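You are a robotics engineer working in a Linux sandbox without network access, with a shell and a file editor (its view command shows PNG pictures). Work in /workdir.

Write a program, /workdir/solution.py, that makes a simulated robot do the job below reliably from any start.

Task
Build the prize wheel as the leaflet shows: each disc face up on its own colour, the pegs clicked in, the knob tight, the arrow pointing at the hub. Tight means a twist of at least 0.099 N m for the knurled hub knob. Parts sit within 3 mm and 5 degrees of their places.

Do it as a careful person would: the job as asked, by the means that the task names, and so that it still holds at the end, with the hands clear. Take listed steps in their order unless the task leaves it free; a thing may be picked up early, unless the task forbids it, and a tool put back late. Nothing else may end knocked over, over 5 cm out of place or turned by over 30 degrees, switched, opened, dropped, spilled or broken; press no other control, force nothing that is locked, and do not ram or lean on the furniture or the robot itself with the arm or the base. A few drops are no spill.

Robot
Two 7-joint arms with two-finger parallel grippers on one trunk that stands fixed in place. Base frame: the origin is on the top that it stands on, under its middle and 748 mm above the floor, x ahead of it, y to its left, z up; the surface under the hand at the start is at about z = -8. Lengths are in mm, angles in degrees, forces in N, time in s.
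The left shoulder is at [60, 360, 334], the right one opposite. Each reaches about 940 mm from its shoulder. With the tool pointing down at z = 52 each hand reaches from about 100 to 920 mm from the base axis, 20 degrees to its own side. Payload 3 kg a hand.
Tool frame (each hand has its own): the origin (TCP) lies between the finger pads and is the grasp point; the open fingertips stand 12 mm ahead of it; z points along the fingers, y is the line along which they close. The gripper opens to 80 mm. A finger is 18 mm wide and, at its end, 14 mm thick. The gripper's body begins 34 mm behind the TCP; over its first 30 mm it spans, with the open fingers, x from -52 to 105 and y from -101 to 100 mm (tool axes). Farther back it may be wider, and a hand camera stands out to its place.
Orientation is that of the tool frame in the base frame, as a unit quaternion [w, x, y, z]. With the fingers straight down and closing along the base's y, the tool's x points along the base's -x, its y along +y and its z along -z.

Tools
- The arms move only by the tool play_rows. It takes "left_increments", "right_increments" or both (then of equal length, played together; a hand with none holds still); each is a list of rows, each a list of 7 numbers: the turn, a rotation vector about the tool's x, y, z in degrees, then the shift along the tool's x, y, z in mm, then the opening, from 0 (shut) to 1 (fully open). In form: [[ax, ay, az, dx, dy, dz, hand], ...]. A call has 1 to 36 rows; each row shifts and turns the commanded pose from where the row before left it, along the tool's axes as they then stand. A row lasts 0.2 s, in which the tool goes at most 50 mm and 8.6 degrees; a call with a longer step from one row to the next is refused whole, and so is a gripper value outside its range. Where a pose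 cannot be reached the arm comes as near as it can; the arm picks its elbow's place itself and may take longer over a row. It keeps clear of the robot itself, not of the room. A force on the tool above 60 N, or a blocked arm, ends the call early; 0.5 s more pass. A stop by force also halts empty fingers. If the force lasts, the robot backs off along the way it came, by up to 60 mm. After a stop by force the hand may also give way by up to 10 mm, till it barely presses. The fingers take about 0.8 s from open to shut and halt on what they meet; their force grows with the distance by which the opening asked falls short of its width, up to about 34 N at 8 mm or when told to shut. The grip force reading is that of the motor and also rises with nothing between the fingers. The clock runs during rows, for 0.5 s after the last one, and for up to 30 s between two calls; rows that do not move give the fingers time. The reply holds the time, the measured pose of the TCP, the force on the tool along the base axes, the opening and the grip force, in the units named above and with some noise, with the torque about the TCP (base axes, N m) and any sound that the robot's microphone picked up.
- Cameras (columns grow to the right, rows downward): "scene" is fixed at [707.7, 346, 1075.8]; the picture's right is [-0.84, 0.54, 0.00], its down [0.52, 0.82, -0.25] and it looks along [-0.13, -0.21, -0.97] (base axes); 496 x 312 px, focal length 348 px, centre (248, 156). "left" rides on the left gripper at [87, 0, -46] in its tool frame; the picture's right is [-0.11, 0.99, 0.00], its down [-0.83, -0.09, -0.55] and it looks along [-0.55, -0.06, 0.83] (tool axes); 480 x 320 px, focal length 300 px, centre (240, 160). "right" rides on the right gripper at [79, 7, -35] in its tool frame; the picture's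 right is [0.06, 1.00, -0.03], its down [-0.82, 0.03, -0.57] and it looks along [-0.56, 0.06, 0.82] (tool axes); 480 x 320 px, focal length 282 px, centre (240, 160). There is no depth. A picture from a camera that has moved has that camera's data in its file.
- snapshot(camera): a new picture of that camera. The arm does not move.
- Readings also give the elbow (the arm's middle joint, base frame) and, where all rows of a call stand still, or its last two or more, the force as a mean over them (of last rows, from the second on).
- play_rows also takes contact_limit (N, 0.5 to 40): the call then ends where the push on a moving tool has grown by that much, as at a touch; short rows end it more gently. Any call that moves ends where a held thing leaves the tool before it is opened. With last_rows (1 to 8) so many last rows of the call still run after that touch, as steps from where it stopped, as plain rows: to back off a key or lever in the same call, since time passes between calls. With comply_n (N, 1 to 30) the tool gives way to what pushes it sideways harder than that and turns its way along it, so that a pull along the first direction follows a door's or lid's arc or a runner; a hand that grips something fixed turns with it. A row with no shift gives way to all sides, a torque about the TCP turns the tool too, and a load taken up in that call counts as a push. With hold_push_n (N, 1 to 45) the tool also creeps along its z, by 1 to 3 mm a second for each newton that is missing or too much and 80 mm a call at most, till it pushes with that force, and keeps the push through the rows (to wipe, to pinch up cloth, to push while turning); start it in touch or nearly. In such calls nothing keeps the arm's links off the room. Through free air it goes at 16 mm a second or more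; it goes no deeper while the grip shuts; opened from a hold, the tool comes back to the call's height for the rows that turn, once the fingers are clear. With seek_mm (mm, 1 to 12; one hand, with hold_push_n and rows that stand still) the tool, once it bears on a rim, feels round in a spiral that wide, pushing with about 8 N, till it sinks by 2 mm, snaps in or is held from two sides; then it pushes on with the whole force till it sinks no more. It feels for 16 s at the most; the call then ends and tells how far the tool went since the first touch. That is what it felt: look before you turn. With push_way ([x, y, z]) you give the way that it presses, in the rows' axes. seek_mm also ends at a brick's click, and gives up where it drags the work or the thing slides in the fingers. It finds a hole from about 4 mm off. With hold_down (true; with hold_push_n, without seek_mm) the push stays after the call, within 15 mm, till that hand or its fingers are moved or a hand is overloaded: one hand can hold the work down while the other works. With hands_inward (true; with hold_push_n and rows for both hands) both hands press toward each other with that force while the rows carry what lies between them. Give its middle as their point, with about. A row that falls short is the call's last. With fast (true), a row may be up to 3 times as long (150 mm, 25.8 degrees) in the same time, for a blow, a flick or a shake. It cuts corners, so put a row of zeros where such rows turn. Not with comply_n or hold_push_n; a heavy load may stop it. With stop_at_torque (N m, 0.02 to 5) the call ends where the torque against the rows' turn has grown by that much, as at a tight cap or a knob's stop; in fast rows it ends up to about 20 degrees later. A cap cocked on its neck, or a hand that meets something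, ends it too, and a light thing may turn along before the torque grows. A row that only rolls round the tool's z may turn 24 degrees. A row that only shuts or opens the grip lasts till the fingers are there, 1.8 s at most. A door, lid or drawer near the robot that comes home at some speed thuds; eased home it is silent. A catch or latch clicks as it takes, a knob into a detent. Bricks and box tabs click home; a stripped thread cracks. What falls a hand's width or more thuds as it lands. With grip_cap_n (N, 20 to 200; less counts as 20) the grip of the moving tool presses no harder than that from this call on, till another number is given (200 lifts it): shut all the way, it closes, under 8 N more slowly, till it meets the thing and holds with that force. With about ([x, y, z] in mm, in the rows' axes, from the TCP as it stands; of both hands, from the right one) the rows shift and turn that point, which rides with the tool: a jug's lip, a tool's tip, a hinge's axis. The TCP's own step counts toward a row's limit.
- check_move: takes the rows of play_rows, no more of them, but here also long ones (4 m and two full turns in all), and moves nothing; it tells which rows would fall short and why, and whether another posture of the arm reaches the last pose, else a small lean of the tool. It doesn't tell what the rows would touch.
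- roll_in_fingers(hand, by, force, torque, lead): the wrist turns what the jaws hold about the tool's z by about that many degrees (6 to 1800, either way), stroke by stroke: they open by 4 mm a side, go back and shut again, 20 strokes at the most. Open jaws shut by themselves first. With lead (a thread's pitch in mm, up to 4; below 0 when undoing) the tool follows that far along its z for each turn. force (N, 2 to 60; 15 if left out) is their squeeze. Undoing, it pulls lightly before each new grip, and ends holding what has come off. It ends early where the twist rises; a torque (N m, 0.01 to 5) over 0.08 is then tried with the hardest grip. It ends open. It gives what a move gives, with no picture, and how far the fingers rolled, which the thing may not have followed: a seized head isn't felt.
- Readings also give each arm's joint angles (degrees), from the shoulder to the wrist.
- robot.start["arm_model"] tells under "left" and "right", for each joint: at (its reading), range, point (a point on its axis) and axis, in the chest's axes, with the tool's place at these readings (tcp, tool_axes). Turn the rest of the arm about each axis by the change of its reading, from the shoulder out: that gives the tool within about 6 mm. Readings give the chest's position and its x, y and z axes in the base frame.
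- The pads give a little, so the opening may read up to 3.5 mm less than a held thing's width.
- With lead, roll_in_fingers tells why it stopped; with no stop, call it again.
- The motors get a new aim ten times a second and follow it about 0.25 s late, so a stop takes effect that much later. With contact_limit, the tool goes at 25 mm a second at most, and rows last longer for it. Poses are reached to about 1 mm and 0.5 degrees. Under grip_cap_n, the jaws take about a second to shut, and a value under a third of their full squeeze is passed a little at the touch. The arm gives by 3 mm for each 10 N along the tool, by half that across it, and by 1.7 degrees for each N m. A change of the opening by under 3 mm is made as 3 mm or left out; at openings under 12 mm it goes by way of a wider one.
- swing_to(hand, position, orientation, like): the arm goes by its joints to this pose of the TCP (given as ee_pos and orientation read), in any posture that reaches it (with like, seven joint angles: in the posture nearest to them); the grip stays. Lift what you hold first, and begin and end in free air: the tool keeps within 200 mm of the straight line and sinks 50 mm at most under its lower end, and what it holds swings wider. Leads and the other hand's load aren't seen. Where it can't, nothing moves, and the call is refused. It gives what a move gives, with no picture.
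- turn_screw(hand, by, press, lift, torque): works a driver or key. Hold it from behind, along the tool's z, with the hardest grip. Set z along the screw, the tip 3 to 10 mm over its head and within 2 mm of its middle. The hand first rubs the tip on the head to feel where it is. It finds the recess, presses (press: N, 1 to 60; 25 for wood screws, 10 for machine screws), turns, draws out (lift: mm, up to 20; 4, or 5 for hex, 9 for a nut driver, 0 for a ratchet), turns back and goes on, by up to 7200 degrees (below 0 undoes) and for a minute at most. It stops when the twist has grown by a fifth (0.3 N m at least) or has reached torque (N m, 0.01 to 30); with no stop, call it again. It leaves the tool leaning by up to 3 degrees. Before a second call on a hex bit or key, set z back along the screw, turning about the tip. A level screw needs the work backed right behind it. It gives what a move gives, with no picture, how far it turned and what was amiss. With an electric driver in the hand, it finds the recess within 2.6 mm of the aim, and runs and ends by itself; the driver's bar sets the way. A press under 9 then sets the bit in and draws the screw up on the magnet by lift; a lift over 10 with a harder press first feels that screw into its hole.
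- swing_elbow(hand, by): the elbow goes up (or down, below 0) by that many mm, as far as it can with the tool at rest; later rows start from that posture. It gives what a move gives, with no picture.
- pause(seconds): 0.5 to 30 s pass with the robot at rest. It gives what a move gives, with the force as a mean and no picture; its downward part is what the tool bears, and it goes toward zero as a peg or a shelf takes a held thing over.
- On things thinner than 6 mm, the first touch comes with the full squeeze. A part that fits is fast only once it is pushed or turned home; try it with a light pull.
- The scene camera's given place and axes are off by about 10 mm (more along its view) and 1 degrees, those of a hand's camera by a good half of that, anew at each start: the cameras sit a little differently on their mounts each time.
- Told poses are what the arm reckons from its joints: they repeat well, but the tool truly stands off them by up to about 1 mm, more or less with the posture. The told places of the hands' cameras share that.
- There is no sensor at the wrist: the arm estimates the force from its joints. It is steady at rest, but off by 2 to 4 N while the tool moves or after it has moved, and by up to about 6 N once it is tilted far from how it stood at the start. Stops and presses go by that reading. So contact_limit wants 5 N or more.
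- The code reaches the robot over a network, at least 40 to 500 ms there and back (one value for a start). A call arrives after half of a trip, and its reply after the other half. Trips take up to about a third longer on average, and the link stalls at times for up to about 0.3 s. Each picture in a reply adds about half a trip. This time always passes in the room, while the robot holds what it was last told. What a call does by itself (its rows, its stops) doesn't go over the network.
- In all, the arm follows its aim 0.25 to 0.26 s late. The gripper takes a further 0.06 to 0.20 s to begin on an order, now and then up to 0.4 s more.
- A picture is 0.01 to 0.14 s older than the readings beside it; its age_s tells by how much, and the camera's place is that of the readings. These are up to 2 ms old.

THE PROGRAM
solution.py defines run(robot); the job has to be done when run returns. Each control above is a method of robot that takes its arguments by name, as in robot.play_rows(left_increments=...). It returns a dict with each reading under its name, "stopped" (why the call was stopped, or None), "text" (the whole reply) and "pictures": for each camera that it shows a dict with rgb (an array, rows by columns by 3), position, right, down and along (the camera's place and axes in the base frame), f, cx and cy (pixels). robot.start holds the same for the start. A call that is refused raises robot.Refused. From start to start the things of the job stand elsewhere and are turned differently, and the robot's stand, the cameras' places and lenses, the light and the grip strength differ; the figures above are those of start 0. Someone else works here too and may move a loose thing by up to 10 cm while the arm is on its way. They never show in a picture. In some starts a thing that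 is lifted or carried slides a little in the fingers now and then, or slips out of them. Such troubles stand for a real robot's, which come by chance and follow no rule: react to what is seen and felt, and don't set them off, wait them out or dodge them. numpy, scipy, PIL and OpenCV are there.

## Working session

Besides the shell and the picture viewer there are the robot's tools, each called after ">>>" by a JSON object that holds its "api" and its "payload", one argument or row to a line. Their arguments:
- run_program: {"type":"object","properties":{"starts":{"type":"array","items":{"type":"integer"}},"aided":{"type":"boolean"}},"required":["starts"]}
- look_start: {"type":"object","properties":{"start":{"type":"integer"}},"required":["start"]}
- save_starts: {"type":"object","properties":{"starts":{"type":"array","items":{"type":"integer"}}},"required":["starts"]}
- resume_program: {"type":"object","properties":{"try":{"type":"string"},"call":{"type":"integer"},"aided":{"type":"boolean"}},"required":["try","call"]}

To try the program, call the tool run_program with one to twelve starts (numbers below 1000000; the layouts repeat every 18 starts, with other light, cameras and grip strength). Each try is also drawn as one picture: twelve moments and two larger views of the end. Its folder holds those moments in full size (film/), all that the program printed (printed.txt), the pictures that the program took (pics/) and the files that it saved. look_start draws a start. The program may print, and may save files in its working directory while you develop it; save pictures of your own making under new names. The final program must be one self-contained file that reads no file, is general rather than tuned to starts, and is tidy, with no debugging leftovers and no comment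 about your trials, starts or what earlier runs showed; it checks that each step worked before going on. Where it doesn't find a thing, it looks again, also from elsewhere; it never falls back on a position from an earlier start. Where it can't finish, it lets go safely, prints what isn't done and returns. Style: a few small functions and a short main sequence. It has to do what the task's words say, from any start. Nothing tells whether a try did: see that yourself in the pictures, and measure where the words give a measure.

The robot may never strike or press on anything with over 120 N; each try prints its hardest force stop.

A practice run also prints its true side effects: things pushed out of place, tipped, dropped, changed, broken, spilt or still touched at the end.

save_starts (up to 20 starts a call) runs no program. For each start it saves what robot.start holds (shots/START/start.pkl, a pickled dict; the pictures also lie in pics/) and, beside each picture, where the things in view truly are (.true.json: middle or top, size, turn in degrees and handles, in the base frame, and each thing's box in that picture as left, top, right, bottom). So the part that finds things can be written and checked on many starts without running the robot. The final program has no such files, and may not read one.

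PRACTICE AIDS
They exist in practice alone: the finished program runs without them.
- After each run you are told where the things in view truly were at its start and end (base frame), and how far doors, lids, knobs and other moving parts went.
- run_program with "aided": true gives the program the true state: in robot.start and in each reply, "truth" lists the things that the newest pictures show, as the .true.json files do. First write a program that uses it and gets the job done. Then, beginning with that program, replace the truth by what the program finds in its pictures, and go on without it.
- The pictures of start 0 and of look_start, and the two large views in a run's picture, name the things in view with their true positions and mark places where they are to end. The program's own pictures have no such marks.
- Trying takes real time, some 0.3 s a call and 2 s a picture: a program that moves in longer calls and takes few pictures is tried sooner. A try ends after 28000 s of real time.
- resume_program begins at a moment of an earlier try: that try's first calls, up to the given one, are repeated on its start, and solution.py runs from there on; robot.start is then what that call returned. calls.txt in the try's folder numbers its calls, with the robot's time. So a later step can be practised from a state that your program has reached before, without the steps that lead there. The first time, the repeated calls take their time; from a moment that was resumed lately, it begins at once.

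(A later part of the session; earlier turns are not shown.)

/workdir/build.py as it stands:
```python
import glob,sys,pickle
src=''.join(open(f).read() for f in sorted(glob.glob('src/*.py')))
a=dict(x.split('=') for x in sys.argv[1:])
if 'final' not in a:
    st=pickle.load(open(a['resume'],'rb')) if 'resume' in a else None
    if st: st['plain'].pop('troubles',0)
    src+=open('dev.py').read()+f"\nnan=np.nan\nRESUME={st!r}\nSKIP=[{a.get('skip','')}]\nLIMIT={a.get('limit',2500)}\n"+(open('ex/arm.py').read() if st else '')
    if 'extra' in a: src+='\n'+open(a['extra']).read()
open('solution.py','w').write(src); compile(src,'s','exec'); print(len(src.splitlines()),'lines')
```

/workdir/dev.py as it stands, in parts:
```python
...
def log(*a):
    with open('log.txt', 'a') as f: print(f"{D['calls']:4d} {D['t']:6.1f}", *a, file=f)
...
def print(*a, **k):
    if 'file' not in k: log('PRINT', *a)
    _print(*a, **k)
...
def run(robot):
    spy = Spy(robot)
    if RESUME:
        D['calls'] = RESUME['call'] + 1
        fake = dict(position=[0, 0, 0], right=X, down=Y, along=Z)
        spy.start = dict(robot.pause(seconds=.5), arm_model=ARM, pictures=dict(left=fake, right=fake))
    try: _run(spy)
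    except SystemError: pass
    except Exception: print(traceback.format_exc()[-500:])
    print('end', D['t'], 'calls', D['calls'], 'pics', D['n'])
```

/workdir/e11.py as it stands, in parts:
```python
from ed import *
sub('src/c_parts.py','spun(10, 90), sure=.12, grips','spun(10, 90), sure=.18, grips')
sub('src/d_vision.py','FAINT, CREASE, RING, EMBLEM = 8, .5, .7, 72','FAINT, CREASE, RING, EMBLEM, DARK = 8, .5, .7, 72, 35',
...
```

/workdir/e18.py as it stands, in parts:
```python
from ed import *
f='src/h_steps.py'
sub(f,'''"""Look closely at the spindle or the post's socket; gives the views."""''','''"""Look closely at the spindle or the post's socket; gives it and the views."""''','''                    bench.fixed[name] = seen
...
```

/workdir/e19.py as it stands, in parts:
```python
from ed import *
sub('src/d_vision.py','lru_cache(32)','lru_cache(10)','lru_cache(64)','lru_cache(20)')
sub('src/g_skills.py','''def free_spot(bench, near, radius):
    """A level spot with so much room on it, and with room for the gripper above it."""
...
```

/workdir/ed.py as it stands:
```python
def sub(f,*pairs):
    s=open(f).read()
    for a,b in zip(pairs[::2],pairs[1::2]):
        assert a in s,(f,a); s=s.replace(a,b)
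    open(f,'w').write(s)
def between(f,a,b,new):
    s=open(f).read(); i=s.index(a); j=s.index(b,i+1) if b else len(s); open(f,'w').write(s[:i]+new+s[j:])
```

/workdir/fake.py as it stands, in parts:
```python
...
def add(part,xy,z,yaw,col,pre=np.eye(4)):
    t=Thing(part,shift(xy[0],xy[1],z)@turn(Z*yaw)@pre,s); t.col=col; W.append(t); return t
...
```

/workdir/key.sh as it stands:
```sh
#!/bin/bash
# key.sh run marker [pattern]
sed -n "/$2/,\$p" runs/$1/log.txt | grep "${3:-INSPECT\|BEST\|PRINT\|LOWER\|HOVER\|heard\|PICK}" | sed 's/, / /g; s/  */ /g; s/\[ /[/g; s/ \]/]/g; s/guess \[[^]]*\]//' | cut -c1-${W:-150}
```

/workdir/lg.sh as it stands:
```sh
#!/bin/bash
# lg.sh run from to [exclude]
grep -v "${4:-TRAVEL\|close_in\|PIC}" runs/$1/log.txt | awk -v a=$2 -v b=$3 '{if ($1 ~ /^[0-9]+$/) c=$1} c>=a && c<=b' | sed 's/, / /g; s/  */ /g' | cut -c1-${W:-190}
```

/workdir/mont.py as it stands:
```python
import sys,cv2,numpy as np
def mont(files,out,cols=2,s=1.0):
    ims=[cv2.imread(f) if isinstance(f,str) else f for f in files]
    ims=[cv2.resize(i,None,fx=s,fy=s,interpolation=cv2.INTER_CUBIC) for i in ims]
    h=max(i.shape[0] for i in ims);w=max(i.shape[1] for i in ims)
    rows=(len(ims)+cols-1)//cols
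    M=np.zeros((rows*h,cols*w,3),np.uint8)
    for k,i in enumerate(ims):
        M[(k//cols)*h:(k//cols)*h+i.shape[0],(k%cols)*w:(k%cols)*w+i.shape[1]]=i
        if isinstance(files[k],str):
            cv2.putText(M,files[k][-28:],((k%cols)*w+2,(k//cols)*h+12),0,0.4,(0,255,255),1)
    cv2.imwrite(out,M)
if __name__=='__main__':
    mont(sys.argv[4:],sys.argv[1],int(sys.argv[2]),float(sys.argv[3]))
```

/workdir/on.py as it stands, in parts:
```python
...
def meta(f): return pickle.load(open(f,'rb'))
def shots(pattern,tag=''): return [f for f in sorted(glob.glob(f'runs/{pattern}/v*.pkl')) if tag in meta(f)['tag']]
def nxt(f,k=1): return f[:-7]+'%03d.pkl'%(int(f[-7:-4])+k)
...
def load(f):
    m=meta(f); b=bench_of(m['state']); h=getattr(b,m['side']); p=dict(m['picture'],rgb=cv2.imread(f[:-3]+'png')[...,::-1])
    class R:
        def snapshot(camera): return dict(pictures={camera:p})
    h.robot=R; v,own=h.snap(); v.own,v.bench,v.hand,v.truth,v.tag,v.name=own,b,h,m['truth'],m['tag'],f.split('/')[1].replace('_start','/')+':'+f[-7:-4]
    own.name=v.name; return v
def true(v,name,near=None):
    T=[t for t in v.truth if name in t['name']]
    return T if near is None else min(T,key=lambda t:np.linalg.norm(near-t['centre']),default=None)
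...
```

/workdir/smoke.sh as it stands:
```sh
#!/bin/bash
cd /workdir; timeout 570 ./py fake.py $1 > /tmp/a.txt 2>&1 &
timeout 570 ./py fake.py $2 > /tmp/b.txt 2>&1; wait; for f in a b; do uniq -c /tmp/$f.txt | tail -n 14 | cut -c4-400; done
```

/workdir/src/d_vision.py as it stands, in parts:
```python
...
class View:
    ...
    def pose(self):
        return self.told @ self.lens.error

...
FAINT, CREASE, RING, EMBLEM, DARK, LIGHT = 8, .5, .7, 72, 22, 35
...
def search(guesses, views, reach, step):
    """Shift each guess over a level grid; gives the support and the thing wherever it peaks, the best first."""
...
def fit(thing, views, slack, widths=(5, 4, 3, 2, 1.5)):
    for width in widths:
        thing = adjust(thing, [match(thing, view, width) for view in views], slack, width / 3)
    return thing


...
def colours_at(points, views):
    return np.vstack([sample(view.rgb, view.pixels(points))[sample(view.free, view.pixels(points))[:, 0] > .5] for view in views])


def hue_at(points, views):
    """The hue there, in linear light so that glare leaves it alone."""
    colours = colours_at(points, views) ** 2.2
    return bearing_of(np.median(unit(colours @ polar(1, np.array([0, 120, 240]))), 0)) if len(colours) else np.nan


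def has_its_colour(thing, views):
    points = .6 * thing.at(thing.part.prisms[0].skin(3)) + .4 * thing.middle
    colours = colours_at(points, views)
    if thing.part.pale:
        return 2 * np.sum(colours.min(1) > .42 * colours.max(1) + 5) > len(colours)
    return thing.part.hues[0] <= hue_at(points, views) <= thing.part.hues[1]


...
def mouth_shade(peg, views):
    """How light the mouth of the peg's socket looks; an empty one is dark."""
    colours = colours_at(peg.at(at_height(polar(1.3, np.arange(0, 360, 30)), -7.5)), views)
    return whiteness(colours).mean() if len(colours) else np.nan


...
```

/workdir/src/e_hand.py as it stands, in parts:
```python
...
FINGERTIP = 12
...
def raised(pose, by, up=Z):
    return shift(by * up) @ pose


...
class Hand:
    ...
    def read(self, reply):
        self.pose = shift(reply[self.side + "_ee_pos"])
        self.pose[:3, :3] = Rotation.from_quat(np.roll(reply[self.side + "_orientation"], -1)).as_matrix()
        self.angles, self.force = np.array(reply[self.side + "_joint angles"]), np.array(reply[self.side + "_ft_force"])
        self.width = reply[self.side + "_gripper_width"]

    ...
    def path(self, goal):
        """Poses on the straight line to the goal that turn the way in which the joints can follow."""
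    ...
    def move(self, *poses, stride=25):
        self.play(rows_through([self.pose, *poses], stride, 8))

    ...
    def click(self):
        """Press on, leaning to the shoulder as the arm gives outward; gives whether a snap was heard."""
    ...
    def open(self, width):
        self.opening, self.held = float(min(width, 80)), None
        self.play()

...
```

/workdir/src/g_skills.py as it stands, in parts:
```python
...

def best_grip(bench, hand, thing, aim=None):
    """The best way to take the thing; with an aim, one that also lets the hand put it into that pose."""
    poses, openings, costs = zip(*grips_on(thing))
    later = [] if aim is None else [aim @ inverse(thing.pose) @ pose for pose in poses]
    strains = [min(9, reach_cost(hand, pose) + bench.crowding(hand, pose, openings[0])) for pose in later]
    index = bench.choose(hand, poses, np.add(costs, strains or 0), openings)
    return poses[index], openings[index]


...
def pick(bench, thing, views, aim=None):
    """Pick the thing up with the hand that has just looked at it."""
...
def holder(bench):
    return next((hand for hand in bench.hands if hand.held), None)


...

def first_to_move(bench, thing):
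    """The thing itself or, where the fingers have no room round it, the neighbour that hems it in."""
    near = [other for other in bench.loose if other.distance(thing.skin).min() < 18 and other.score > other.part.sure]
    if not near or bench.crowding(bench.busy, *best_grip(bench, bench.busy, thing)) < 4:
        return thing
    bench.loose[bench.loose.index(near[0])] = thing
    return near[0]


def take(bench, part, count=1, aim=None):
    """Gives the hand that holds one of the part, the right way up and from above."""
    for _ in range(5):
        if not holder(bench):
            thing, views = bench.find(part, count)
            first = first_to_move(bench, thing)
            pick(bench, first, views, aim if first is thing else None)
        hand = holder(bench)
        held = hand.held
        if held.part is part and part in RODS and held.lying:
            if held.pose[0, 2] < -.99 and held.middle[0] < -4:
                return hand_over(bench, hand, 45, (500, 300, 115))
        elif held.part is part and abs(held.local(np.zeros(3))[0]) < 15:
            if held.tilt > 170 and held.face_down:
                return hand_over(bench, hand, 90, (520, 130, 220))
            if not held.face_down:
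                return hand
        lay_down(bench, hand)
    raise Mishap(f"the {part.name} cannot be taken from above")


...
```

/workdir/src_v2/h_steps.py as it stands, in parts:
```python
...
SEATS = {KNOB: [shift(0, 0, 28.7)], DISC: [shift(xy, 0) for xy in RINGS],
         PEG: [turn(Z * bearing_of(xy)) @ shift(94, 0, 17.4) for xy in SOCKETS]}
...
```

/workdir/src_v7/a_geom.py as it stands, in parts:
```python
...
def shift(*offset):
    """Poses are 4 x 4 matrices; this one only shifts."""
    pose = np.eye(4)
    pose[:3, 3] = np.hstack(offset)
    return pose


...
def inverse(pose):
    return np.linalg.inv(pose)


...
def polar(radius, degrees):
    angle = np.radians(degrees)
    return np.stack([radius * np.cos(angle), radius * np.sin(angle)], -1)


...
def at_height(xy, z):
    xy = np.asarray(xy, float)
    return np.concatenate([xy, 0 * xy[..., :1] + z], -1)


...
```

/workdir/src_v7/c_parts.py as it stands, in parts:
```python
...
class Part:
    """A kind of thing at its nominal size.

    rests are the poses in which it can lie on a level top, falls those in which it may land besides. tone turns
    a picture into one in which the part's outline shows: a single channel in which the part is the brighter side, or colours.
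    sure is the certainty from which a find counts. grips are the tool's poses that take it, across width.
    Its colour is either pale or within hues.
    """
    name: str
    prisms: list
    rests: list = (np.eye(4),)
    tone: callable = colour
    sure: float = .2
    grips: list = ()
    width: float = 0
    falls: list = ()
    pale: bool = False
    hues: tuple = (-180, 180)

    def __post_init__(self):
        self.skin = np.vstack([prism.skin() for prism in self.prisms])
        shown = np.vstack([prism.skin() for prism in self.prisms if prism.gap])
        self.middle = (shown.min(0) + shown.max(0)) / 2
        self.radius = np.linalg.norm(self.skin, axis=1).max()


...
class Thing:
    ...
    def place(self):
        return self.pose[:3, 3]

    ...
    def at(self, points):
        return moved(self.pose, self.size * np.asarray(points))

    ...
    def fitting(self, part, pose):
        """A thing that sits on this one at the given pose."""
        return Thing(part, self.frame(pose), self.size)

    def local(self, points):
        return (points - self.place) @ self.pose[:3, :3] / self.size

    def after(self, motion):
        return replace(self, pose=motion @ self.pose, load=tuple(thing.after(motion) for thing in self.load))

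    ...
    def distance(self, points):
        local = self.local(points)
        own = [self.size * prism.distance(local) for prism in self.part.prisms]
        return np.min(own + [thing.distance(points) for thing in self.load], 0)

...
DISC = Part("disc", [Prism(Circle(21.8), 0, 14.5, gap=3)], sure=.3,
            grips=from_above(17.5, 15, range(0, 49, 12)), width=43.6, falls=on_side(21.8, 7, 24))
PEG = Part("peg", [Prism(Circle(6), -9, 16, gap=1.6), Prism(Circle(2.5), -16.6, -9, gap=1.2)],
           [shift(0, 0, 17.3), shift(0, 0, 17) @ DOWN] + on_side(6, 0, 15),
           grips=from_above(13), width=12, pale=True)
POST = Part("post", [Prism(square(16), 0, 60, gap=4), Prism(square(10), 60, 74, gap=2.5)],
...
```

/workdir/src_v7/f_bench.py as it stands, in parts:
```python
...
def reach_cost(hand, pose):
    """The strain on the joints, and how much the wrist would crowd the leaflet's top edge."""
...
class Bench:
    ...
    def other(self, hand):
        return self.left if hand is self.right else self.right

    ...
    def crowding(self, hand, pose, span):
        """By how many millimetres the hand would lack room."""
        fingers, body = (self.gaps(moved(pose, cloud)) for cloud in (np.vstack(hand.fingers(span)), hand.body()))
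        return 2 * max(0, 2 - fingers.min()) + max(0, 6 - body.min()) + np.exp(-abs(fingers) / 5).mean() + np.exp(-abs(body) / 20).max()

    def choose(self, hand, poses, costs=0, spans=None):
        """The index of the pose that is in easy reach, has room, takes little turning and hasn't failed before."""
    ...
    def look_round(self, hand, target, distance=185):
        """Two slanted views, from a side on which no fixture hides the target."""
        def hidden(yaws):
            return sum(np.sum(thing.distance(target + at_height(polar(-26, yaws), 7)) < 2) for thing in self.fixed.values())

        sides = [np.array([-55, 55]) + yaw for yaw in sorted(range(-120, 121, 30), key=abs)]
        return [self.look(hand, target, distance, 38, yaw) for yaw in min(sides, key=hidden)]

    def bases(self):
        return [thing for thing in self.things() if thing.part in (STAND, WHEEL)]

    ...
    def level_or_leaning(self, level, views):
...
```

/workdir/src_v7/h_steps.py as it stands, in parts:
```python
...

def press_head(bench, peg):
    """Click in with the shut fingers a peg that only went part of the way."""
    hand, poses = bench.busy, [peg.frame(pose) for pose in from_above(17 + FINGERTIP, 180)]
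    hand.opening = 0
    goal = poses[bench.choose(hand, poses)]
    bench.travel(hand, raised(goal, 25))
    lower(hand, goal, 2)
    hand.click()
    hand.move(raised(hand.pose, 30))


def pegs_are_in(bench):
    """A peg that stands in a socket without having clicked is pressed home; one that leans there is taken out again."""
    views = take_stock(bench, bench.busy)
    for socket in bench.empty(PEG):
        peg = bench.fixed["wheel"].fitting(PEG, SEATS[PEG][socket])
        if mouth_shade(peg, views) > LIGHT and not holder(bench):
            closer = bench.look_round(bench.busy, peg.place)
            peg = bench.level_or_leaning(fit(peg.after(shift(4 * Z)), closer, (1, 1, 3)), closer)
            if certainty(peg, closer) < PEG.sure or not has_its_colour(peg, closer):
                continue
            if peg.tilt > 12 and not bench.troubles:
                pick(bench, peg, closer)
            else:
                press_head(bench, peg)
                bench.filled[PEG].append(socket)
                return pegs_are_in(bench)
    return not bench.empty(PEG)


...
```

View /tmp/m.png

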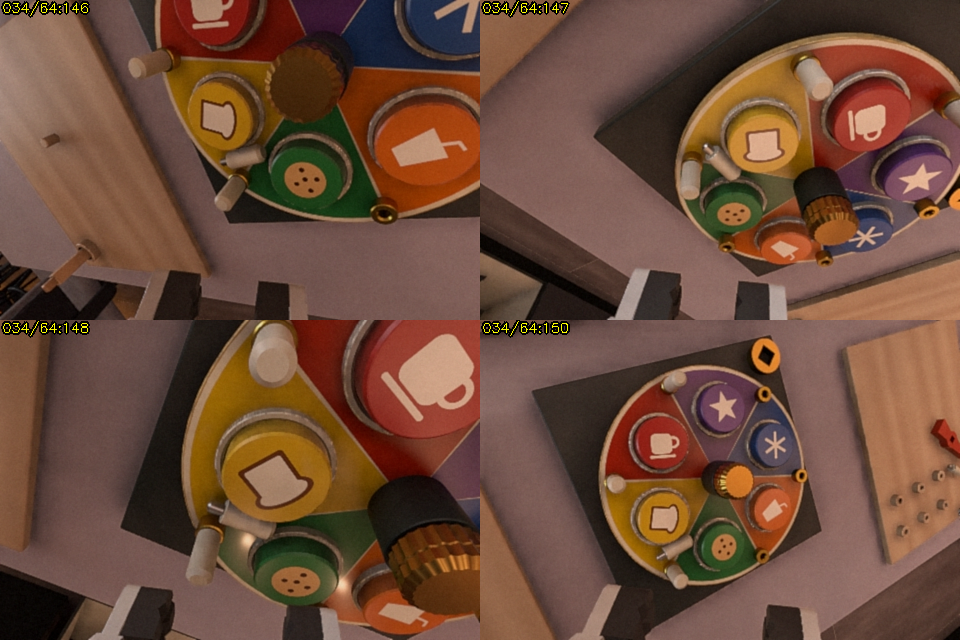

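View /workdir/runs/034_start64/film.png

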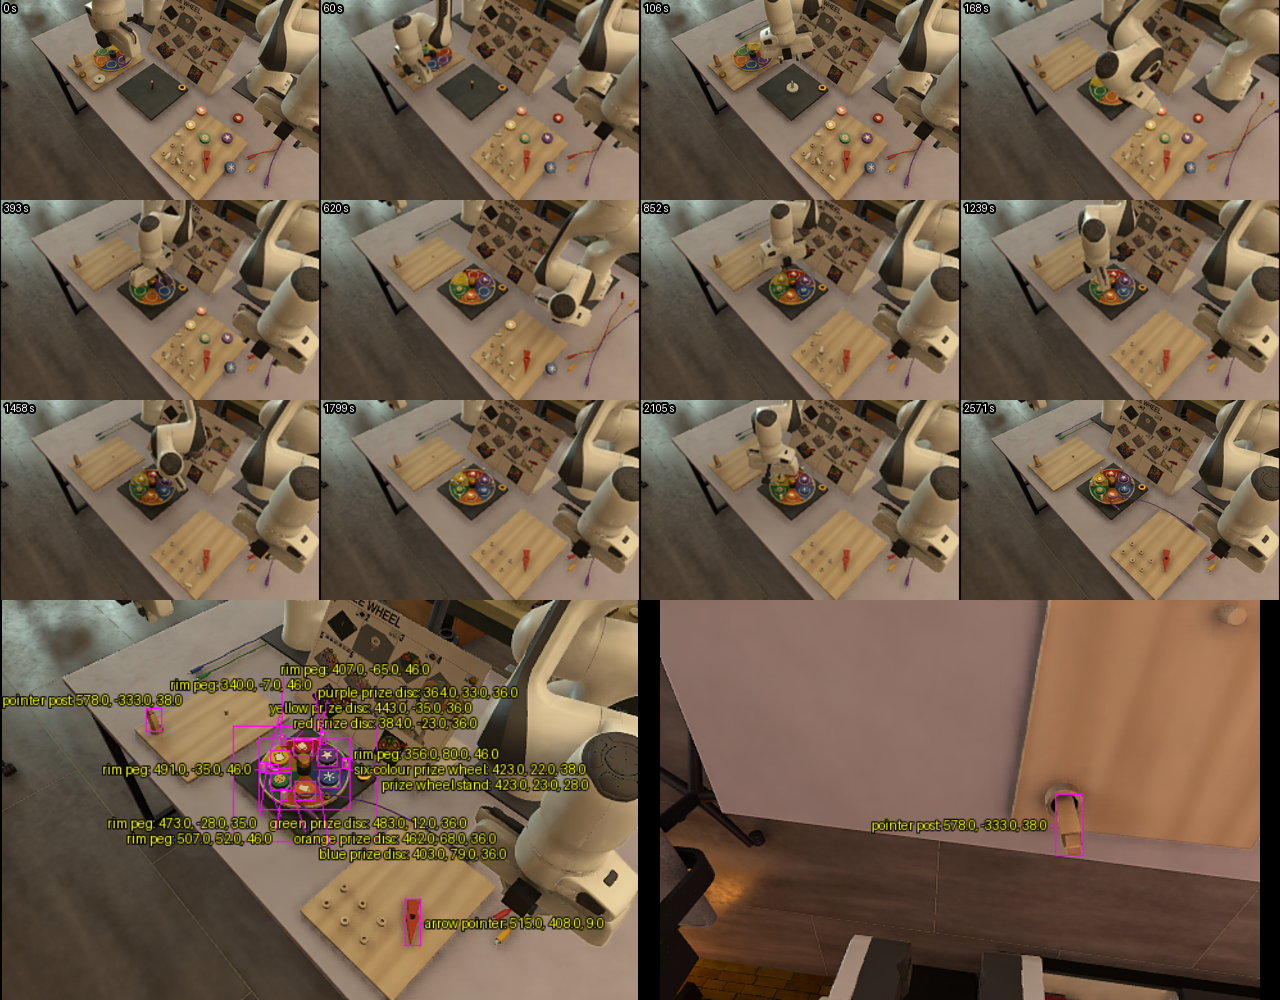

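```bash
cd /workdir && sed -n '1662,1970p' runs/034_start64/log.txt | grep "INSPECT\|BEST\|PRINT\|grip.open\|take.pick" | grep -v None | sed 's/, / /g; s/  */ /g; s/\[ /[/g; s/ \]/]/g; s/ q \[[^]]*\]//' | cut -c1-170; cat > t64.py <<'E'
from on import *
import re
# all inspections that led to a find: true vs ghost, by certainty
import collections
R=collections.defaultdict(list)
for run in sorted(glob.glob('runs/03[2-4]*')):
    for l in open(run+'/log.txt'):
        m=re.search(r'INSPECT guess \[(.*?)\] (\S+) -> (\w+) \[(.*?)\] tilt (\d+) ERR \[(.*?)\] true tilt (\d+).* c (\S+)',l)
        if m:
            e=np.linalg.norm(np.array(m[6].split(),float)); R[m[3],e>9].append((float(m[8]),float(m[2]),np.array(m[4].split(),float).round(),run[5:]))
for k,v in sorted(R.items()):
    print(k,len(v),np.percentile([x[0] for x in v],[0,2,10,50,100]),np.percentile([x[1] for x in v],[0,2,10,50]), np.min([x[2] for x in v],0), np.max([x[2] for x in v],0))
for x in R['peg',True]: print(x)
E
./py t64.py | cut -c1-170
```

```text
1019 2161.8 PRINT Mishap: the fingers met something beside the peg
1118 2435.8 INSPECT guess [421.1 602.8 -2.4] 0.28 -> peg [421.2 602.3 -2.4] tilt 90 ERR [62.2 515.3 -48.4] true tilt 1 rim pe c 0.35
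1118 2435.8 BEST_GRIP [428.9 605.3 5.4] x [0.9 0.4 -0.] open 21 crowd 1.3 z [-0. -0. -1.]
1120 2441.8 PIC 328 left place_peg.take.pick
1125 2448.3 l grip.open 1 [429.5 606.0 5.3] F [1.4 1.5 2.5] w 9.8 
1133 2463.6 r grip.open 1 [501.7 277.8 117.5] F [-1.0 -0.6 1.7] w 10.1 
1217 2555.6 PRINT Mishap: the wheel is no longer where it was
1222 2566.4 PRINT Not done: peg disc post arrow
1223 2570.6 PRINT end 2570.6 calls 1223 pics 333
('arrow', np.False_) 30 [0.34 0.34 0.35 0.48 0.55] [0.35 0.38 0.45 0.56] [267.  41.  -9.] [722. 571.  14.]
('bearing', np.False_) 28 [0.41 0.42 0.43 0.48 0.56] [0.45 0.46 0.49 0.54] [ 559. -235.   -9.] [721.  28.  12.]
('disc', np.False_) 146 [0.32 0.38 0.43 0.52 0.63] [0.32 0.4  0.45 0.61] [272.  15.  -9.] [624. 498.  36.]
('disc', np.True_) 3 [0.31 0.31 0.31 0.31 0.33] [0.23 0.23 0.23 0.25] [427. -36.  52.] [453.  65.  59.]
('knob', np.False_) 17 [0.35 0.36 0.39 0.44 0.49] [0.37 0.37 0.37 0.45] [ 499. -295.   -6.] [681.  62.  32.]
('knob', np.True_) 2 [0.13 0.13 0.13 0.13 0.13] [0.25 0.25 0.26 0.28] [408. 147.  29.] [408. 147.  29.]
('peg', np.False_) 196 [0.23 0.25 0.28 0.32 0.41] [0.18 0.22 0.29 0.37] [ 319. -201.   -4.] [726. 463.  55.]
('peg', np.True_) 5 [0.2  0.2  0.2  0.21 0.35] [0.17 0.17 0.17 0.2 ] [370.  44.  -2.] [579. 602.  52.]
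('post', np.False_) 22 [0.27 0.27 0.28 0.29 0.34] [0.17 0.19 0.22 0.28] [ 507. -388.    2.] [680. -86.  20.]
('post', np.True_) 5 [0.12 0.12 0.13 0.15 0.19] [0.14 0.14 0.14 0.15] [390.  98.  -6.] [553. 498.  43.]
('wheel', np.False_) 30 [0.52 0.52 0.53 0.56 0.62] [0. 0. 0. 0.] [ 423. -304.    9.] [ 515. -188.   20.]
(0.21, 0.17, array([402.,  56.,  35.]), '034_start64')
(0.22, 0.27, array([370.,  96.,  31.]), '034_start64')
(0.35, 0.28, array([421., 602.,  -2.]), '034_start64')
(0.2, 0.18, array([579., 115.,  38.]), '034_start69')
(0.21, 0.2, array([412.,  44.,  52.]), '034_start69')
```

```bash
cd /workdir; cat > t65.py <<'E'
from on import *
rows=[]
for f in shots('0[23]*','place_peg.take.pick'):
    m=meta(f); g=nxt(f,-1)
    L=open(os.path.dirname(f)+'/log.txt').read().split(f"PIC {int(f[-7:-4])} ")[0]
    import re
    mm=re.findall(r'INSPECT guess \[.*?\] \S+ -> peg \[(.*?)\] tilt (\d+)',L)
    if not mm or not os.path.exists(nxt(f,-2)): continue
    p=np.array(mm[-1][0].split(),float); views=[load(nxt(f,-2)),load(g)]
    t=true(views[0],'peg',p)
    if not t: continue
    pts=p+np.array(list(itertools.product((-2.5,0,2.5),repeat=3)))
    c=np.median(colours_at(pts,views),0); s=np.median(colours_at(p+at_height(polar(26,np.arange(0,360,10)),-6),views),0)
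    rows.append((np.linalg.norm(p-t['centre'])>9,(c.min()-5)/c.max(),c.min()/s.min(),hue_at(pts,views),c,s,views[0].name))
T=[r for r in rows if not r[0]]
print(len(T))
for k in (1,2,3): print(np.percentile([r[k] for r in T],[0,1,5,50,95,99,100]))
for r in rows:
    if r[0]: print(r[1:])
for r in sorted(T,key=lambda r:r[1])[:4]+sorted(T,key=lambda r:r[3])[:4]+sorted(T,key=lambda r:-r[3])[:4]: print('T',np.array(r[1:4]),*r[4:])
E
./py t65.py | cut -c1-200
```

```text
350
[0.44 0.47 0.51 0.61 0.74 0.78 0.8 ]
[0.8  1.02 1.14 1.6  2.19 2.93 5.71]
[14.43 14.63 16.33 26.42 39.9  43.16 50.36]
(np.float32(0.6068803), np.float32(1.5301203), np.float64(21.49538242220524), array([198.46, 157.68, 125.44], dtype=float32), array([198.88, 145.02,  81.98], dtype=float32), '020/19:006')
(np.float32(0.67280924), np.float32(1.8057814), np.float64(21.683041568126562), array([175.09, 145.41, 122.8 ], dtype=float32), array([159.15, 118.17,  68.01], dtype=float32), '020/19:019')
(np.float32(0.6586692), np.float32(1.7833313), np.float64(21.741227895189056), array([169.73, 140.2 , 116.8 ], dtype=float32), array([160.44, 116.64,  65.49], dtype=float32), '020/19:031')
(np.float32(0.6372502), np.float32(1.5477589), np.float64(24.822168963629238), array([197.08, 164.28, 130.59], dtype=float32), array([170.94, 138.35,  84.37], dtype=float32), '024/12:119')
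(np.float32(0.6535912), np.float32(1.3159817), np.float64(27.126605983549744), array([222.77, 187.58, 150.6 ], dtype=float32), array([187.25, 149.03, 114.44], dtype=float32), '024/13:118')
(np.float32(0.6257361), np.float32(1.6504827), np.float64(26.153111679278293), array([231.49, 190.25, 149.85], dtype=float32), array([186.58, 138.03,  90.79], dtype=float32), '024/13:121')
(np.float32(0.5565519), np.float32(1.6866934), np.float64(31.71443605592169), array([253.16, 208.69, 145.89], dtype=float32), array([217.25, 156.43,  86.5 ], dtype=float32), '024/7:093')
(np.float32(0.531239), np.float32(1.7038225), np.float64(23.09167063464659), array([210.84, 164.27, 117.01], dtype=float32), array([178.19, 120.92,  68.67], dtype=float32), '024/9:092')
(np.float32(0.7289908), np.float32(1.6591806), np.float64(30.366269475603698), array([200.83, 177.48, 151.4 ], dtype=float32), array([159.25, 128.17,  91.25], dtype=float32), '027/26:129')
(np.float32(0.7177359), np.float32(1.4926105), np.float64(28.11360192983765), array([188.71, 167.12, 140.45], dtype=float32), array([163.54, 131.5 ,  94.09], dtype=float32), '027/26:132')
(np.float32(0.5522993), np.float32(1.5521221), np.float64(17.625303173217425), array([93.44, 71.02, 56.61], dtype=float32), array([54.84, 42.85, 36.47], dtype=float32), '027/34:174')
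(np.float32(0.4777339), np.float32(0.78933704), np.float64(-120.9750711252431), array([30.29, 31.74, 52.94], dtype=float32), array([63.95, 38.37, 58.06], dtype=float32), '034/64:164')
(np.float32(0.8928406), np.float32(1.882665), np.float64(-55.5832177396448), array([67.22, 68.28, 69.69], dtype=float32), array([51.24, 38.3 , 35.71], dtype=float32), '034/64:254')
(np.float32(0.4323252), np.float32(0.5115452), np.float64(-28.659009755825448), array([84.07, 41.34, 69.54], dtype=float32), array([125.55,  96.27,  80.82], dtype=float32), '034/64:326')
(np.float32(0.6223621), np.float32(1.7774348), np.float64(32.86487588449708), array([113.51, 100.83,  75.65], dtype=float32), array([125.67,  47.93,  42.56], dtype=float32), '034/69:142')
(np.float32(0.39156857), np.float32(1.1081218), np.float64(25.927910977595175), array([91.59, 63.23, 40.87], dtype=float32), array([106.94,  68.51,  36.88], dtype=float32), '034/69:158')
T [ 0.44  1.49 24.74] [135.45  99.17  64.23] [103.34  62.03  43.05] 033/50:361
T [ 0.45  1.2  26.1 ] [197.71 143.62  93.18] [155.99 115.34  77.57] 024/9:104
T [ 0.46  1.16 24.44] [166.04 125.4   81.21] [154.85 124.7   69.9 ] 024/12:083
T [ 0.47  1.47 23.83] [169.12 126.67  84.86] [171.49 115.38  57.7 ] 027/29:108
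T [ 0.62  1.64 14.43] [209.69 152.77 134.48] [182.09 123.01  82.17] 024/2:124
T [ 0.64  1.54 14.48] [187.85 149.25 125.13] [184.02 122.65  81.15] 024/2:118
T [ 0.63  1.85 14.52] [223.19 169.53 145.28] [180.86 119.43  78.58] 024/2:109
T [ 0.57  1.71 14.62] [231.74 168.73 137.96] [188.32 123.99  80.59] 024/2:094
T [ 0.78  1.37 50.36] [188.71 182.79 152.56] [162.89 137.14 111.05] 034/70:117
T [ 0.68  2.09 47.2 ] [216.03 198.98 152.96] [176.42 143.68  73.25] 027/33:109
T [ 0.72  1.99 43.77] [196.73 182.52 146.53] [164.03 125.9   73.71] 034/70:126
T [ 0.77  1.77 43.53] [205.4  199.52 163.49] [188.51 149.96  92.43] 034/70:144
```

```bash
cd /workdir && cat > e20.py <<'E'
from ed import *
sub('src/d_vision.py','''    if thing.part.pale:
        return 2 * np.sum(colours.min(1) > .42 * colours.max(1) + 5) > len(colours)
''','''    if thing.part.pale and 2 * np.sum(colours.min(1) > .33 * colours.max(1) + 15) <= len(colours):
        return False
''')
sub('src/c_parts.py','width=12, pale=True)','width=12, pale=True, hues=(-5, 100))','Its colour is either pale or within hues.','Its colour lies within hues, and may be pale.')
between('src/g_skills.py','def first_to_move','def take(','''def first_to_move(bench, thing):
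    """The thing itself or, where the fingers have no room round it, the neighbour that hems it in."""
    movable = [other for other in bench.loose if other.score > other.part.sure]
    movable += [other for base in bench.bases() for other in base.load if other.part is DISC and thing.place[2] > base.place[2]]
    nearest = min(movable, key=lambda other: other.distance(thing.skin).min(), default=None)
    if not nearest or nearest.distance(thing.skin).min() > 18 or bench.crowding(bench.busy, *best_grip(bench, bench.busy, thing)) < 4:
        return thing
    bench.loose = [other for other in bench.loose if other is not nearest] + [thing]
    for base in bench.bases():
        base.load = [other for other in base.load if other is not nearest]
    return nearest


''')
E
./py e20.py; grep -n "def take(" -B4 src/g_skills.py
for r in 034_start62 033_start52; do grep -n "stopped" runs/$r/log.txt | grep -v TOUCH | sed 's/, / /g; s/  */ /g' | cut -c1-200; done; grep "PRINT" runs/034_start59/log.txt
```

```text
146-        base.load = [other for other in base.load if other is not nearest]
147-    return nearest
148-
149-
150:def take(bench, part, count=1, aim=None):
217: 124 398.8 r screw_knob 0 [529.3 57.7 81.2] F [0.1 -0.1 -0.2] w 51.1 q [ 19 109 -18 37 -30] {'stopped': 'the twist at the wrist rose to the torque asked for' 'fingers ': '2.0' 'strokes': '2'}
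725: 462 870.9 r click.move 1 [611.3 0.1 83.9] F [0.5 0.4 2.5] w 0.4 q [-16 102 16 40 58] {'stopped': 'the force on the tool passed its limit at 60 N (the readings are from ' 'heard': 'snap'}
72: 44 80.5 r seat.seek 7 [485.0 56.2 37.7] F [0.1 0.1 0.8] w 53.8 q [ 4 116 -5 29 -22] {'stopped': 'the force on the tool passed its limit at 60 N (the readings are from ' 'the righ': '[-0.4 -1.1 -40
284: 163 509.5 r screw_knob 0 [483.3 56.2 94.7] F [0.4 0.4 0.4] w 0.6 q [ 14 118 -11 35 -39] {'stopped': 'the grip shut on nothing' 'fingers ': '540.0' 'strokes': '4'}
307: 179 727.2 r screw_knob 0 [493.4 56.7 96.5] F [9.4 0.5 3.6] w 15.7 q [-29 115 27 38 119] {'stopped': 'the grip shut on nothing'}
332: 197 992.9 r screw_knob 0 [483.1 56.9 97.8] F [0.7 -0.1 -1.0] w 32.0 q [ 39 116 -34 39 -150] {'stopped': 'it has come off its thread and is still held' 'fingers ': '-670.0' 'strokes': '4'}
394: 237 1213.0 r screw_knob 0 [483.2 55.6 79.7] F [1.3 -0.2 2.1] w 49.3 q [ -7 117 8 33 60] {'stopped': 'the twist at the wrist rose to the torque asked for' 'fingers ': '859.0' 'strokes': '7'}
 378  816.1 PRINT Mishap: left unclicked on purpose
 505 1026.9 PRINT Mishap: the fingers shut without the peg
 572 1143.6 PRINT Mishap: the peg is no longer where it was
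 763 1497.8 PRINT Mishap: the arrow cannot be taken from above
 843 1640.6 PRINT end 1640.6 calls 843 pics 200
```

```bash
cd /workdir && W=150 ./lg.sh 034_start62 453 464; echo; W=150 ./lg.sh 033_start52 40 47; echo;  W=190 ./key.sh 034_start59 "= arrow_points" "INSPECT\|BEST\|PRINT\|LOWER\|HOVER\|PICK\|lay_down.feel"; grep -h "screw_knob 0" runs/034*/log.txt | sed 's/, / /g; s/  */ /g; s/q \[.*\] //; s/the twist at the wrist rose to the//' | cut -c1-150 | head -12
```

```text
 453 863.8 r lower.feel_to 5 [611.7 0.7 91.6] F [0.9 0.5 6.1] w 0.0 q [-16 101 16 42 59] 
 453 863.8 LOWER -3.2 off [1.3 0.1]
 454 864.6 r click.move 1 [611.6 0.5 90.5] F [0.9 0.5 8.9] w 0.0 q [-16 101 16 42 59] 
 455 865.3 r click.move 1 [611.4 0.5 90.0] F [0.8 0.2 12.6] w 0.0 q [-16 102 16 42 59] 
 456 866.1 r click.move 1 [611.4 0.5 89.5] F [0.5 0.0 17.6] w 0.0 q [-16 102 16 41 58] 
 457 866.9 r click.move 1 [611.6 0.4 88.5] F [-0.7 -0.1 20.6] w 0.0 q [-16 102 16 41 59] 
 458 867.6 r click.move 1 [611.6 0.2 88.1] F [-0.4 0.3 25.0] w 0.0 q [-16 102 16 41 58] 
 459 868.4 r click.move 1 [611.4 0.2 87.4] F [-0.5 0.8 28.8] w 0.0 q [-16 102 16 40 58] 
 460 869.2 r click.move 1 [611.3 0.6 86.9] F [-0.3 0.0 33.4] w 0.0 q [-16 102 16 40 58] 
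 461 870.0 r click.move 1 [611.7 0.4 86.7] F [-0.7 0.3 37.5] w 0.0 q [-16 102 16 40 58] 
 462 870.9 r click.move 1 [611.3 0.1 83.9] F [0.5 0.4 2.5] w 0.4 q [-16 102 16 40 58] {'stopped': 'the force on the tool passed its limit at 60 N (the
 463 871.9 r press_head.move 2 [610.7 0.1 111.8] F [-0.4 0.0 -0.1] w 0.0 q [-17 103 15 42 59] 
 464 876.1 r travel.fly 17 [448.4 87.3 209.3] F [0.1 -0.8 1.3] w 0.0 q [ 5 128 -65 30 -123] 

 42 75.6 r lower.feel_to 20 [485.7 57.4 77.8] F [-0.7 -0.4 0.7] w 53.8 q [ 4 116 -4 33 -22] {'stopped': 'TOUCH'}
 42 75.6 LOWER 30.3 off [ 0.2 -0.5]
 43 76.8 r seat.feel_to 13 [485.6 57.3 77.8] F [-0.7 -0.7 0.4] w 53.8 q [ 4 116 -4 33 -22] {'stopped': 'TOUCH'}
 44 80.5 r seat.seek 7 [485.0 56.2 37.7] F [0.1 0.1 0.8] w 53.8 q [ 4 116 -5 29 -22] {'stopped': 'the force on the tool passed its limit at 60 N (the 
 45 81.6 r let_go.open 1 [485.0 56.2 37.7] F [-0.4 -0.1 0.2] w 63.0 q [ 4 116 -5 29 -22] 
 46 82.7 r let_go.move 2 [484.9 56.5 73.0] F [0.3 -0.6 -0.9] w 63.0 q [ 5 117 -4 33 -22] 
 46 82.7 ===== bearing_is_on
 47 85.9 r travel.fly 12 [491.6 112.2 169.6] F [-1.3 -0.1 0.2] w 63.0 q [-12 75 -2 88 67] 

 687 1355.2 INSPECT  0.51 -> arrow [559.5 563. -9.4] tilt 0 ERR [-0.5 0.3 0.1] true tilt 0 arrow c 0.48
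 687 1355.2 BEST_GRIP [585.8 551.1 5.5] x [-0.9 0.4 -0.] open 38 crowd 0.3 z [0. -0. -1.]
 695 1368.9 PICK held [28.2 0. 15.3] [-0.1 179.8 -0.3]
 697 1377.0 l lay_down.feel_to 19 [507.4 373.0 16.9] F [-1.7 -0.3 -3.5] w 12.4 q [-2 144 7 11 -22] {'stopped': 'TOUCH'}
 703 1385.3 INSPECT  1.00 -> arrow [479.2 380.8 1.9] tilt 0 ERR [-0.2 0.4 0.5] true tilt 0 arrow c 0.52
 703 1385.3 BEST_GRIP [507. 373.1 16.8] x [-1. 0.3 -0.] open 38 crowd 0.2 z [0. -0. -1.]
 711 1398.5 PICK held [29. 0. 15.] [0.1 -180. 0.2]
 713 1405.8 l lay_down.feel_to 18 [509.2 372.3 16.9] F [-0.8 0.0 -2.8] w 12.4 q [3 144 -7 11 -11] {'stopped': 'TOUCH'}
 719 1414.9 INSPECT  1.00 -> arrow [481.1 380. 1.9] tilt 0 ERR [-0.4 0.6 0.5] true tilt 0 arrow c 0.52
 719 1414.9 BEST_GRIP [508.9 372.1 16.8] x [-1. 0.3 -0.] open 38 crowd 0.2 z [0. -0. -1.]
 727 1428.6 PICK held [28.6 0. 15.2] [-0.4 -179.9 0.7]
 729 1436.2 l lay_down.feel_to 19 [508.2 371.5 16.8] F [-1.7 -0.4 -3.2] w 12.4 q [9 144 -17 12 -4] {'stopped': 'TOUCH'}
 735 1444.8 INSPECT  1.00 -> arrow [480.5 379.1 1.9] tilt 0 ERR [0. -0. 0.5] true tilt 0 arrow c 0.52
 735 1444.8 BEST_GRIP [508.4 372. 16.8] x [-1. 0.2 -0.] open 38 crowd 0.2 z [0. -0. -1.]
 743 1458.0 PICK held [29. 0. 14.6] [-0.1 180. 0.2]
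 745 1465.7 l lay_down.feel_to 19 [508.3 372.8 16.7] F [-2.7 0.9 -2.8] w 12.1 q [14 143 -28 13 5] {'stopped': 'TOUCH'}
 751 1474.3 INSPECT  1.00 -> arrow [479.9 380.2 1.9] tilt 0 ERR [-0.5 0. 0.5] true tilt 0 arrow c 0.51
 751 1474.3 BEST_GRIP [507.9 373.2 16.8] x [-1. 0.2 -0.] open 38 crowd 0.2 z [0. -0. -1.]
 759 1487.9 PICK held [28.4 0. 14.8] [-0. 179.7 0.3]
 761 1495.5 l lay_down.feel_to 18 [507.4 372.9 16.5] F [-0.1 0.8 -3.0] w 12.4 q [20 142 -39 15 12] {'stopped': 'TOUCH'}
 763 1497.8 PRINT Mishap: the arrow cannot be taken from above
 780 1530.8 INSPECT  0.59 -> arrow [479.6 380.2 1.9] tilt 0 ERR [0.2 0.1 0.5] true tilt 0 arrow c 0.51
 780 1530.8 BEST_GRIP [452.5 387. 19.6] x [-0.9 0.2 0.4] open 38 crowd 0.3 z [-0.4 0.1 -0.9]
 788 1543.7 PICK held [-32.9 0. 5.4] [0.2 156.2 -0.3]
 790 1551.3 l lay_down.feel_to 18 [440.6 360.5 20.5] F [0.1 0.9 -3.0] w 22.6 q [4 144 25 35 18] {'stopped': 'TOUCH'}
 796 1559.5 INSPECT  1.00 -> arrow [460.8 380.8 1.9] tilt 0 ERR [0.2 -0. 0.5] true tilt 0 arrow c 0.50
 796 1559.5 BEST_GRIP [440.9 361.2 16.8] x [-0.7 -0.7 -0.] open 38 crowd 0.2 z [0. 0. -1.]
 804 1572.7 PICK held [-27.7 0. 15.2] [-0.1 -179.6 0.3]
 806 1580.1 l lay_down.feel_to 18 [421.3 340.2 16.8] F [-0.5 0.2 -1.9] w 22.9 q [-1 160 -2 1 50] {'stopped': 'TOUCH'}
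 812 1589.4 INSPECT  1.00 -> arrow [441.2 360.4 1.9] tilt 0 ERR [-0.5 0.6 0.5] true tilt 0 arrow c 0.50
 812 1589.4 BEST_GRIP [441.2 360.4 17.7] x [-0.7 -0.6 0.4] open 38 crowd 1.5 z [-0.3 -0.3 -0.9]
 820 1602.6 PICK held [-5.8 0. 14.3] [0.4 156. 0.3]
 822 1606.0 HOVER goal [399.1 177.6 78.7] x [-0.5 0.8 0.4] crowd 0.2 held [-5.1 0.1 14.2] arrow [399. 178.7 105.4] tilt 0 ERR [-0.4 0.2 -0.] true tilt 0 arrow 
 826 1612.2 LOWER 0.9 off [-0.1 0.6]
 843 1640.6 PRINT end 1640.6 calls 843 pics 200
 121 316.4 r screw_knob 0 [465.6 70.1 70.3] F [-0.6 0.5 1.0] w 45.0 {'fingers ': '1060.0' 'strokes': '7'}
 122 381.1 r screw_knob 0 [466.2 68.0 67.9] F [-1.7 1.1 -0.6] w 45.0 {'fingers ': '900.0' 'strokes': '6'}
 123 415.9 r screw_knob 0 [466.1 68.2 66.7] F [0.0 1.2 -0.3] w 44.3 {'stopped': ' torque asked for' 'fingers ': '184.0' 'strokes': '4'}
 126 304.9 r screw_knob 0 [444.4 130.9 78.1] F [-1.5 -0.1 -0.8] w 45.3 {'fingers ': '1030.0' 'strokes': '7'}
 127 368.4 r screw_knob 0 [444.6 132.2 75.4] F [-0.7 -1.8 -1.0] w 45.0 {'stopped': ' torque asked for' 'fingers ': '679.0' 'strokes': '6'}
 143 375.8 r screw_knob 0 [474.9 26.4 83.3] F [1.8 3.7 1.4] w 47.3 {'fingers ': '1080.0' 'strokes': '7'}
 144 450.4 r screw_knob 0 [474.5 26.0 79.7] F [-0.2 2.3 0.0] w 46.4 {'stopped': ' torque asked for' 'fingers ': '812.0' 'strokes': '7'}
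 122 307.0 r screw_knob 0 [530.1 58.5 85.5] F [1.2 -0.4 1.3] w 51.5 {'fingers ': '1070.0' 'strokes': '7'}
 123 375.3 r screw_knob 0 [529.5 57.5 81.7] F [0.2 0.2 0.7] w 51.1 {'fingers ': '900.0' 'strokes': '6'}
 124 398.8 r screw_knob 0 [529.3 57.7 81.2] F [0.1 -0.1 -0.2] w 51.1 {'stopped': ' torque asked for' 'fingers ': '2.0' 'strokes': '2'}
 135 389.9 r screw_knob 0 [524.8 62.6 74.0] F [0.0 0.4 0.3] w 45.1 {'fingers ': '1070.0' 'strokes': '7'}
 136 451.6 r screw_knob 0 [525.4 62.7 71.2] F [0.1 -0.3 0.8] w 45.1 {'stopped': ' torque asked for' 'fingers ': '569.0' 'strokes': '6'}
```

```bash
cd /workdir && cat > e21.py <<'E'
from ed import *
sub('src/g_skills.py','''    later = [] if aim is None else [aim @ inverse(thing.pose) @ pose for pose in poses]
    strains = [min(9, reach_cost(hand, pose) + bench.crowding(hand, pose, openings[0])) for pose in later]
    index = bench.choose(hand, poses, np.add(costs, strains or 0), openings)
''','''    if aim is not None:
        later = [aim @ inverse(thing.pose) @ pose for pose in poses]
        strains = np.array([min(9, reach_cost(hand, pose) + bench.crowding(hand, pose, openings[0])) for pose in later])
        firm = np.array([by_its_middle(thing.after(inverse(pose))) for pose in poses])
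        costs = costs + np.where(firm, strains, strains[firm].min(initial=9) + 2)
    index = bench.choose(hand, poses, costs, openings)
''','''def best_grip(''','''def by_its_middle(held):
    """A grip at a thing's end only serves to move it to a better place."""
    return abs(held.local(np.zeros(3))[0]) < 15


def best_grip(''','elif held.part is part and abs(held.local(np.zeros(3))[0]) < 15:','elif held.part is part and by_its_middle(held):')
sub('src/h_steps.py','''def press_head(bench, peg):
    """Click in with the shut fingers a peg that only went part of the way."""''','''def press_head(bench, peg, seated):
    """Click in with the shut fingers a peg that only went part of the way; gives whether it is home."""''',
'''    hand.click()
    hand.move(raised(hand.pose, 30))
''','''    home = hand.click() or hand.pose[2, 3] - FINGERTIP < seated.at(17 * Z)[2] + 1
    hand.move(raised(hand.pose, 30))
    return home
''','''        peg = bench.fixed["wheel"].fitting(PEG, SEATS[PEG][socket])
        if mouth_shade(peg, views) > LIGHT and not holder(bench):
            closer = bench.look_round(bench.busy, peg.place)
            peg = bench.level_or_leaning(fit(peg.after(shift(4 * Z)), closer, (1, 1, 3)), closer)
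''','''        seated = bench.fixed["wheel"].fitting(PEG, SEATS[PEG][socket])
        if mouth_shade(seated, views) > LIGHT and not holder(bench):
            closer = bench.look_round(bench.busy, seated.place)
            peg = bench.level_or_leaning(fit(seated.after(shift(4 * Z)), closer, (1, 1, 3)), closer)
''','''            if peg.tilt > 12 and not bench.troubles:
                pick(bench, peg, closer)
            else:
                press_head(bench, peg)
                bench.filled[PEG].append(socket)
                return pegs_are_in(bench)
''','''            if (peg.tilt < 12 or bench.troubles) and press_head(bench, peg, seated):
                bench.filled[PEG].append(socket)
                return pegs_are_in(bench)
            pick(bench, peg, closer)
''','is pressed home; one that leans there is taken out again','is pressed home, or else taken out again')
E
./py e21.py; python3 build.py; sed -i 's#timeout 570 ./py#timeout 570 /usr/bin/time -f "%MkB %Us" ./py#' smoke.sh; ls /usr/bin/time; tail -15 fake.py
```

```text
1754 lines
                g=s.gap(t); t.pose=raised(t.pose,-g); h.pose=raised(h.pose,-g); return s.reply(side,stopped='touch')
            if not t and r[6]==0 and h.width>0:
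                for o in W:
                    if o.part.width and o.distance(moved(h.pose,[[0,0,8],[0,5,8],[0,10,8],[5,0,8],[-5,0,8]])).min()<0: s.own[side]=o
            h.width=s.own[side].part.width*s.own[side].size if side in s.own else r[6]*80
        return s.reply(side,heard='snap' if 'click' in stack() else None)
    def roll_in_fingers(s,hand,**k): return s.reply(hand,stopped='the twist rose')
    def pause(s,**k): return dict(s.reply('left'),**s.reply('right'))
    def swing_to(s,hand,position,orientation,like): s.h[hand].angles=np.array(like); s.h[hand].pose[:3,3]=position; return s.reply(hand)
    def snapshot(s,camera):
        p=st['pictures'][camera]; C=camera_pose(p) if camera=='scene' else s.h[camera].pose@s.h[camera].mount
        return dict(pictures={camera:dict(p,rgb=render(C,p),position=C[:3,3],right=C[:3,0],down=C[:3,1],along=C[:3,2])})
if 'fold' in OPT:
    tb=traceback.format_exc
run(R()); _print('cpu',round(time.process_time()),[(t.part.name[:2],*np.round(t.place-stand.place).astype(int).tolist()) for t in W if t.part.width])ls: cannot access '/usr/bin/time': No such file or directory
```

```bash
cd /workdir && sed -i 's#/usr/bin/time -f "%MkB %Us" ##' smoke.sh && echo "import resource; _print('peak MB', resource.getrusage(0).ru_maxrss//1000)" >> fake.py && sed -i "s/print('end', D\['t'\], 'calls', D\['calls'\], 'pics', D\['n'\])/print('end', D['t'], 'calls', D['calls'], 'pics', D['n'], 'MB', __import__('resource').getrusage(0).ru_maxrss \/\/ 1000)/" dev.py && tail -1 dev.py && python3 build.py && ./smoke.sh "9 flip=1" "10 slip=post,peg,knob"
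```

```text
    print('end', D['t'], 'calls', D['calls'], 'pics', D['n'], 'MB', __import__('resource').getrusage(0).ru_maxrss // 1000)
1754 lines
   1 end 716.2000000000238 calls 543 pics 146 MB 269
   1 cpu 112 [('wh', 0, 0, 20), ('be', 0, 0, 1), ('kn', 0, 0, 47), ('po', -57, 117, 0), ('di', 4, 60, 20), ('di', -54, -26, 20), ('di', -4, -60, 20), ('di', -50, 34, 20), ('di', 50, -34, 20), ('di', 54, 26, 20), ('pe', 88, -6, 36), ('pe', 38, -79, 36), ('pe', -88, 6, 36), ('pe', -50, -73, 36), ('pe', 49, 73, 36), ('pe', -39, 79, 36), ('ar', -57, 117, 57)]
   1 peak MB 269
   1 Mishap: the knob slipped out of the fingers
   1 Mishap: the peg slipped out of the fingers
   1 Mishap: the post slipped out of the fingers
   1 end 829.0000000000421 calls 632 pics 172 MB 273
   1 cpu 158 [('wh', 0, 0, 20), ('be', 0, 0, 1), ('kn', 0, 0, 47), ('po', -93, 93, 0), ('di', -43, -43, 20), ('di', 58, -16, 20), ('di', 43, 43, 20), ('di', 16, -58, 20), ('di', -16, 58, 20), ('di', -58, 16, 20), ('pe', -23, -85, 36), ('pe', 22, 85, 36), ('pe', -86, -23, 36), ('pe', 62, -62, 36), ('pe', 85, 23, 36), ('pe', -63, 62, 36), ('ar', -93, 93, 57)]
   1 peak MB 273
```

```bash
cd /workdir && python3 build.py limit=2600
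```

```text
1754 lines
```

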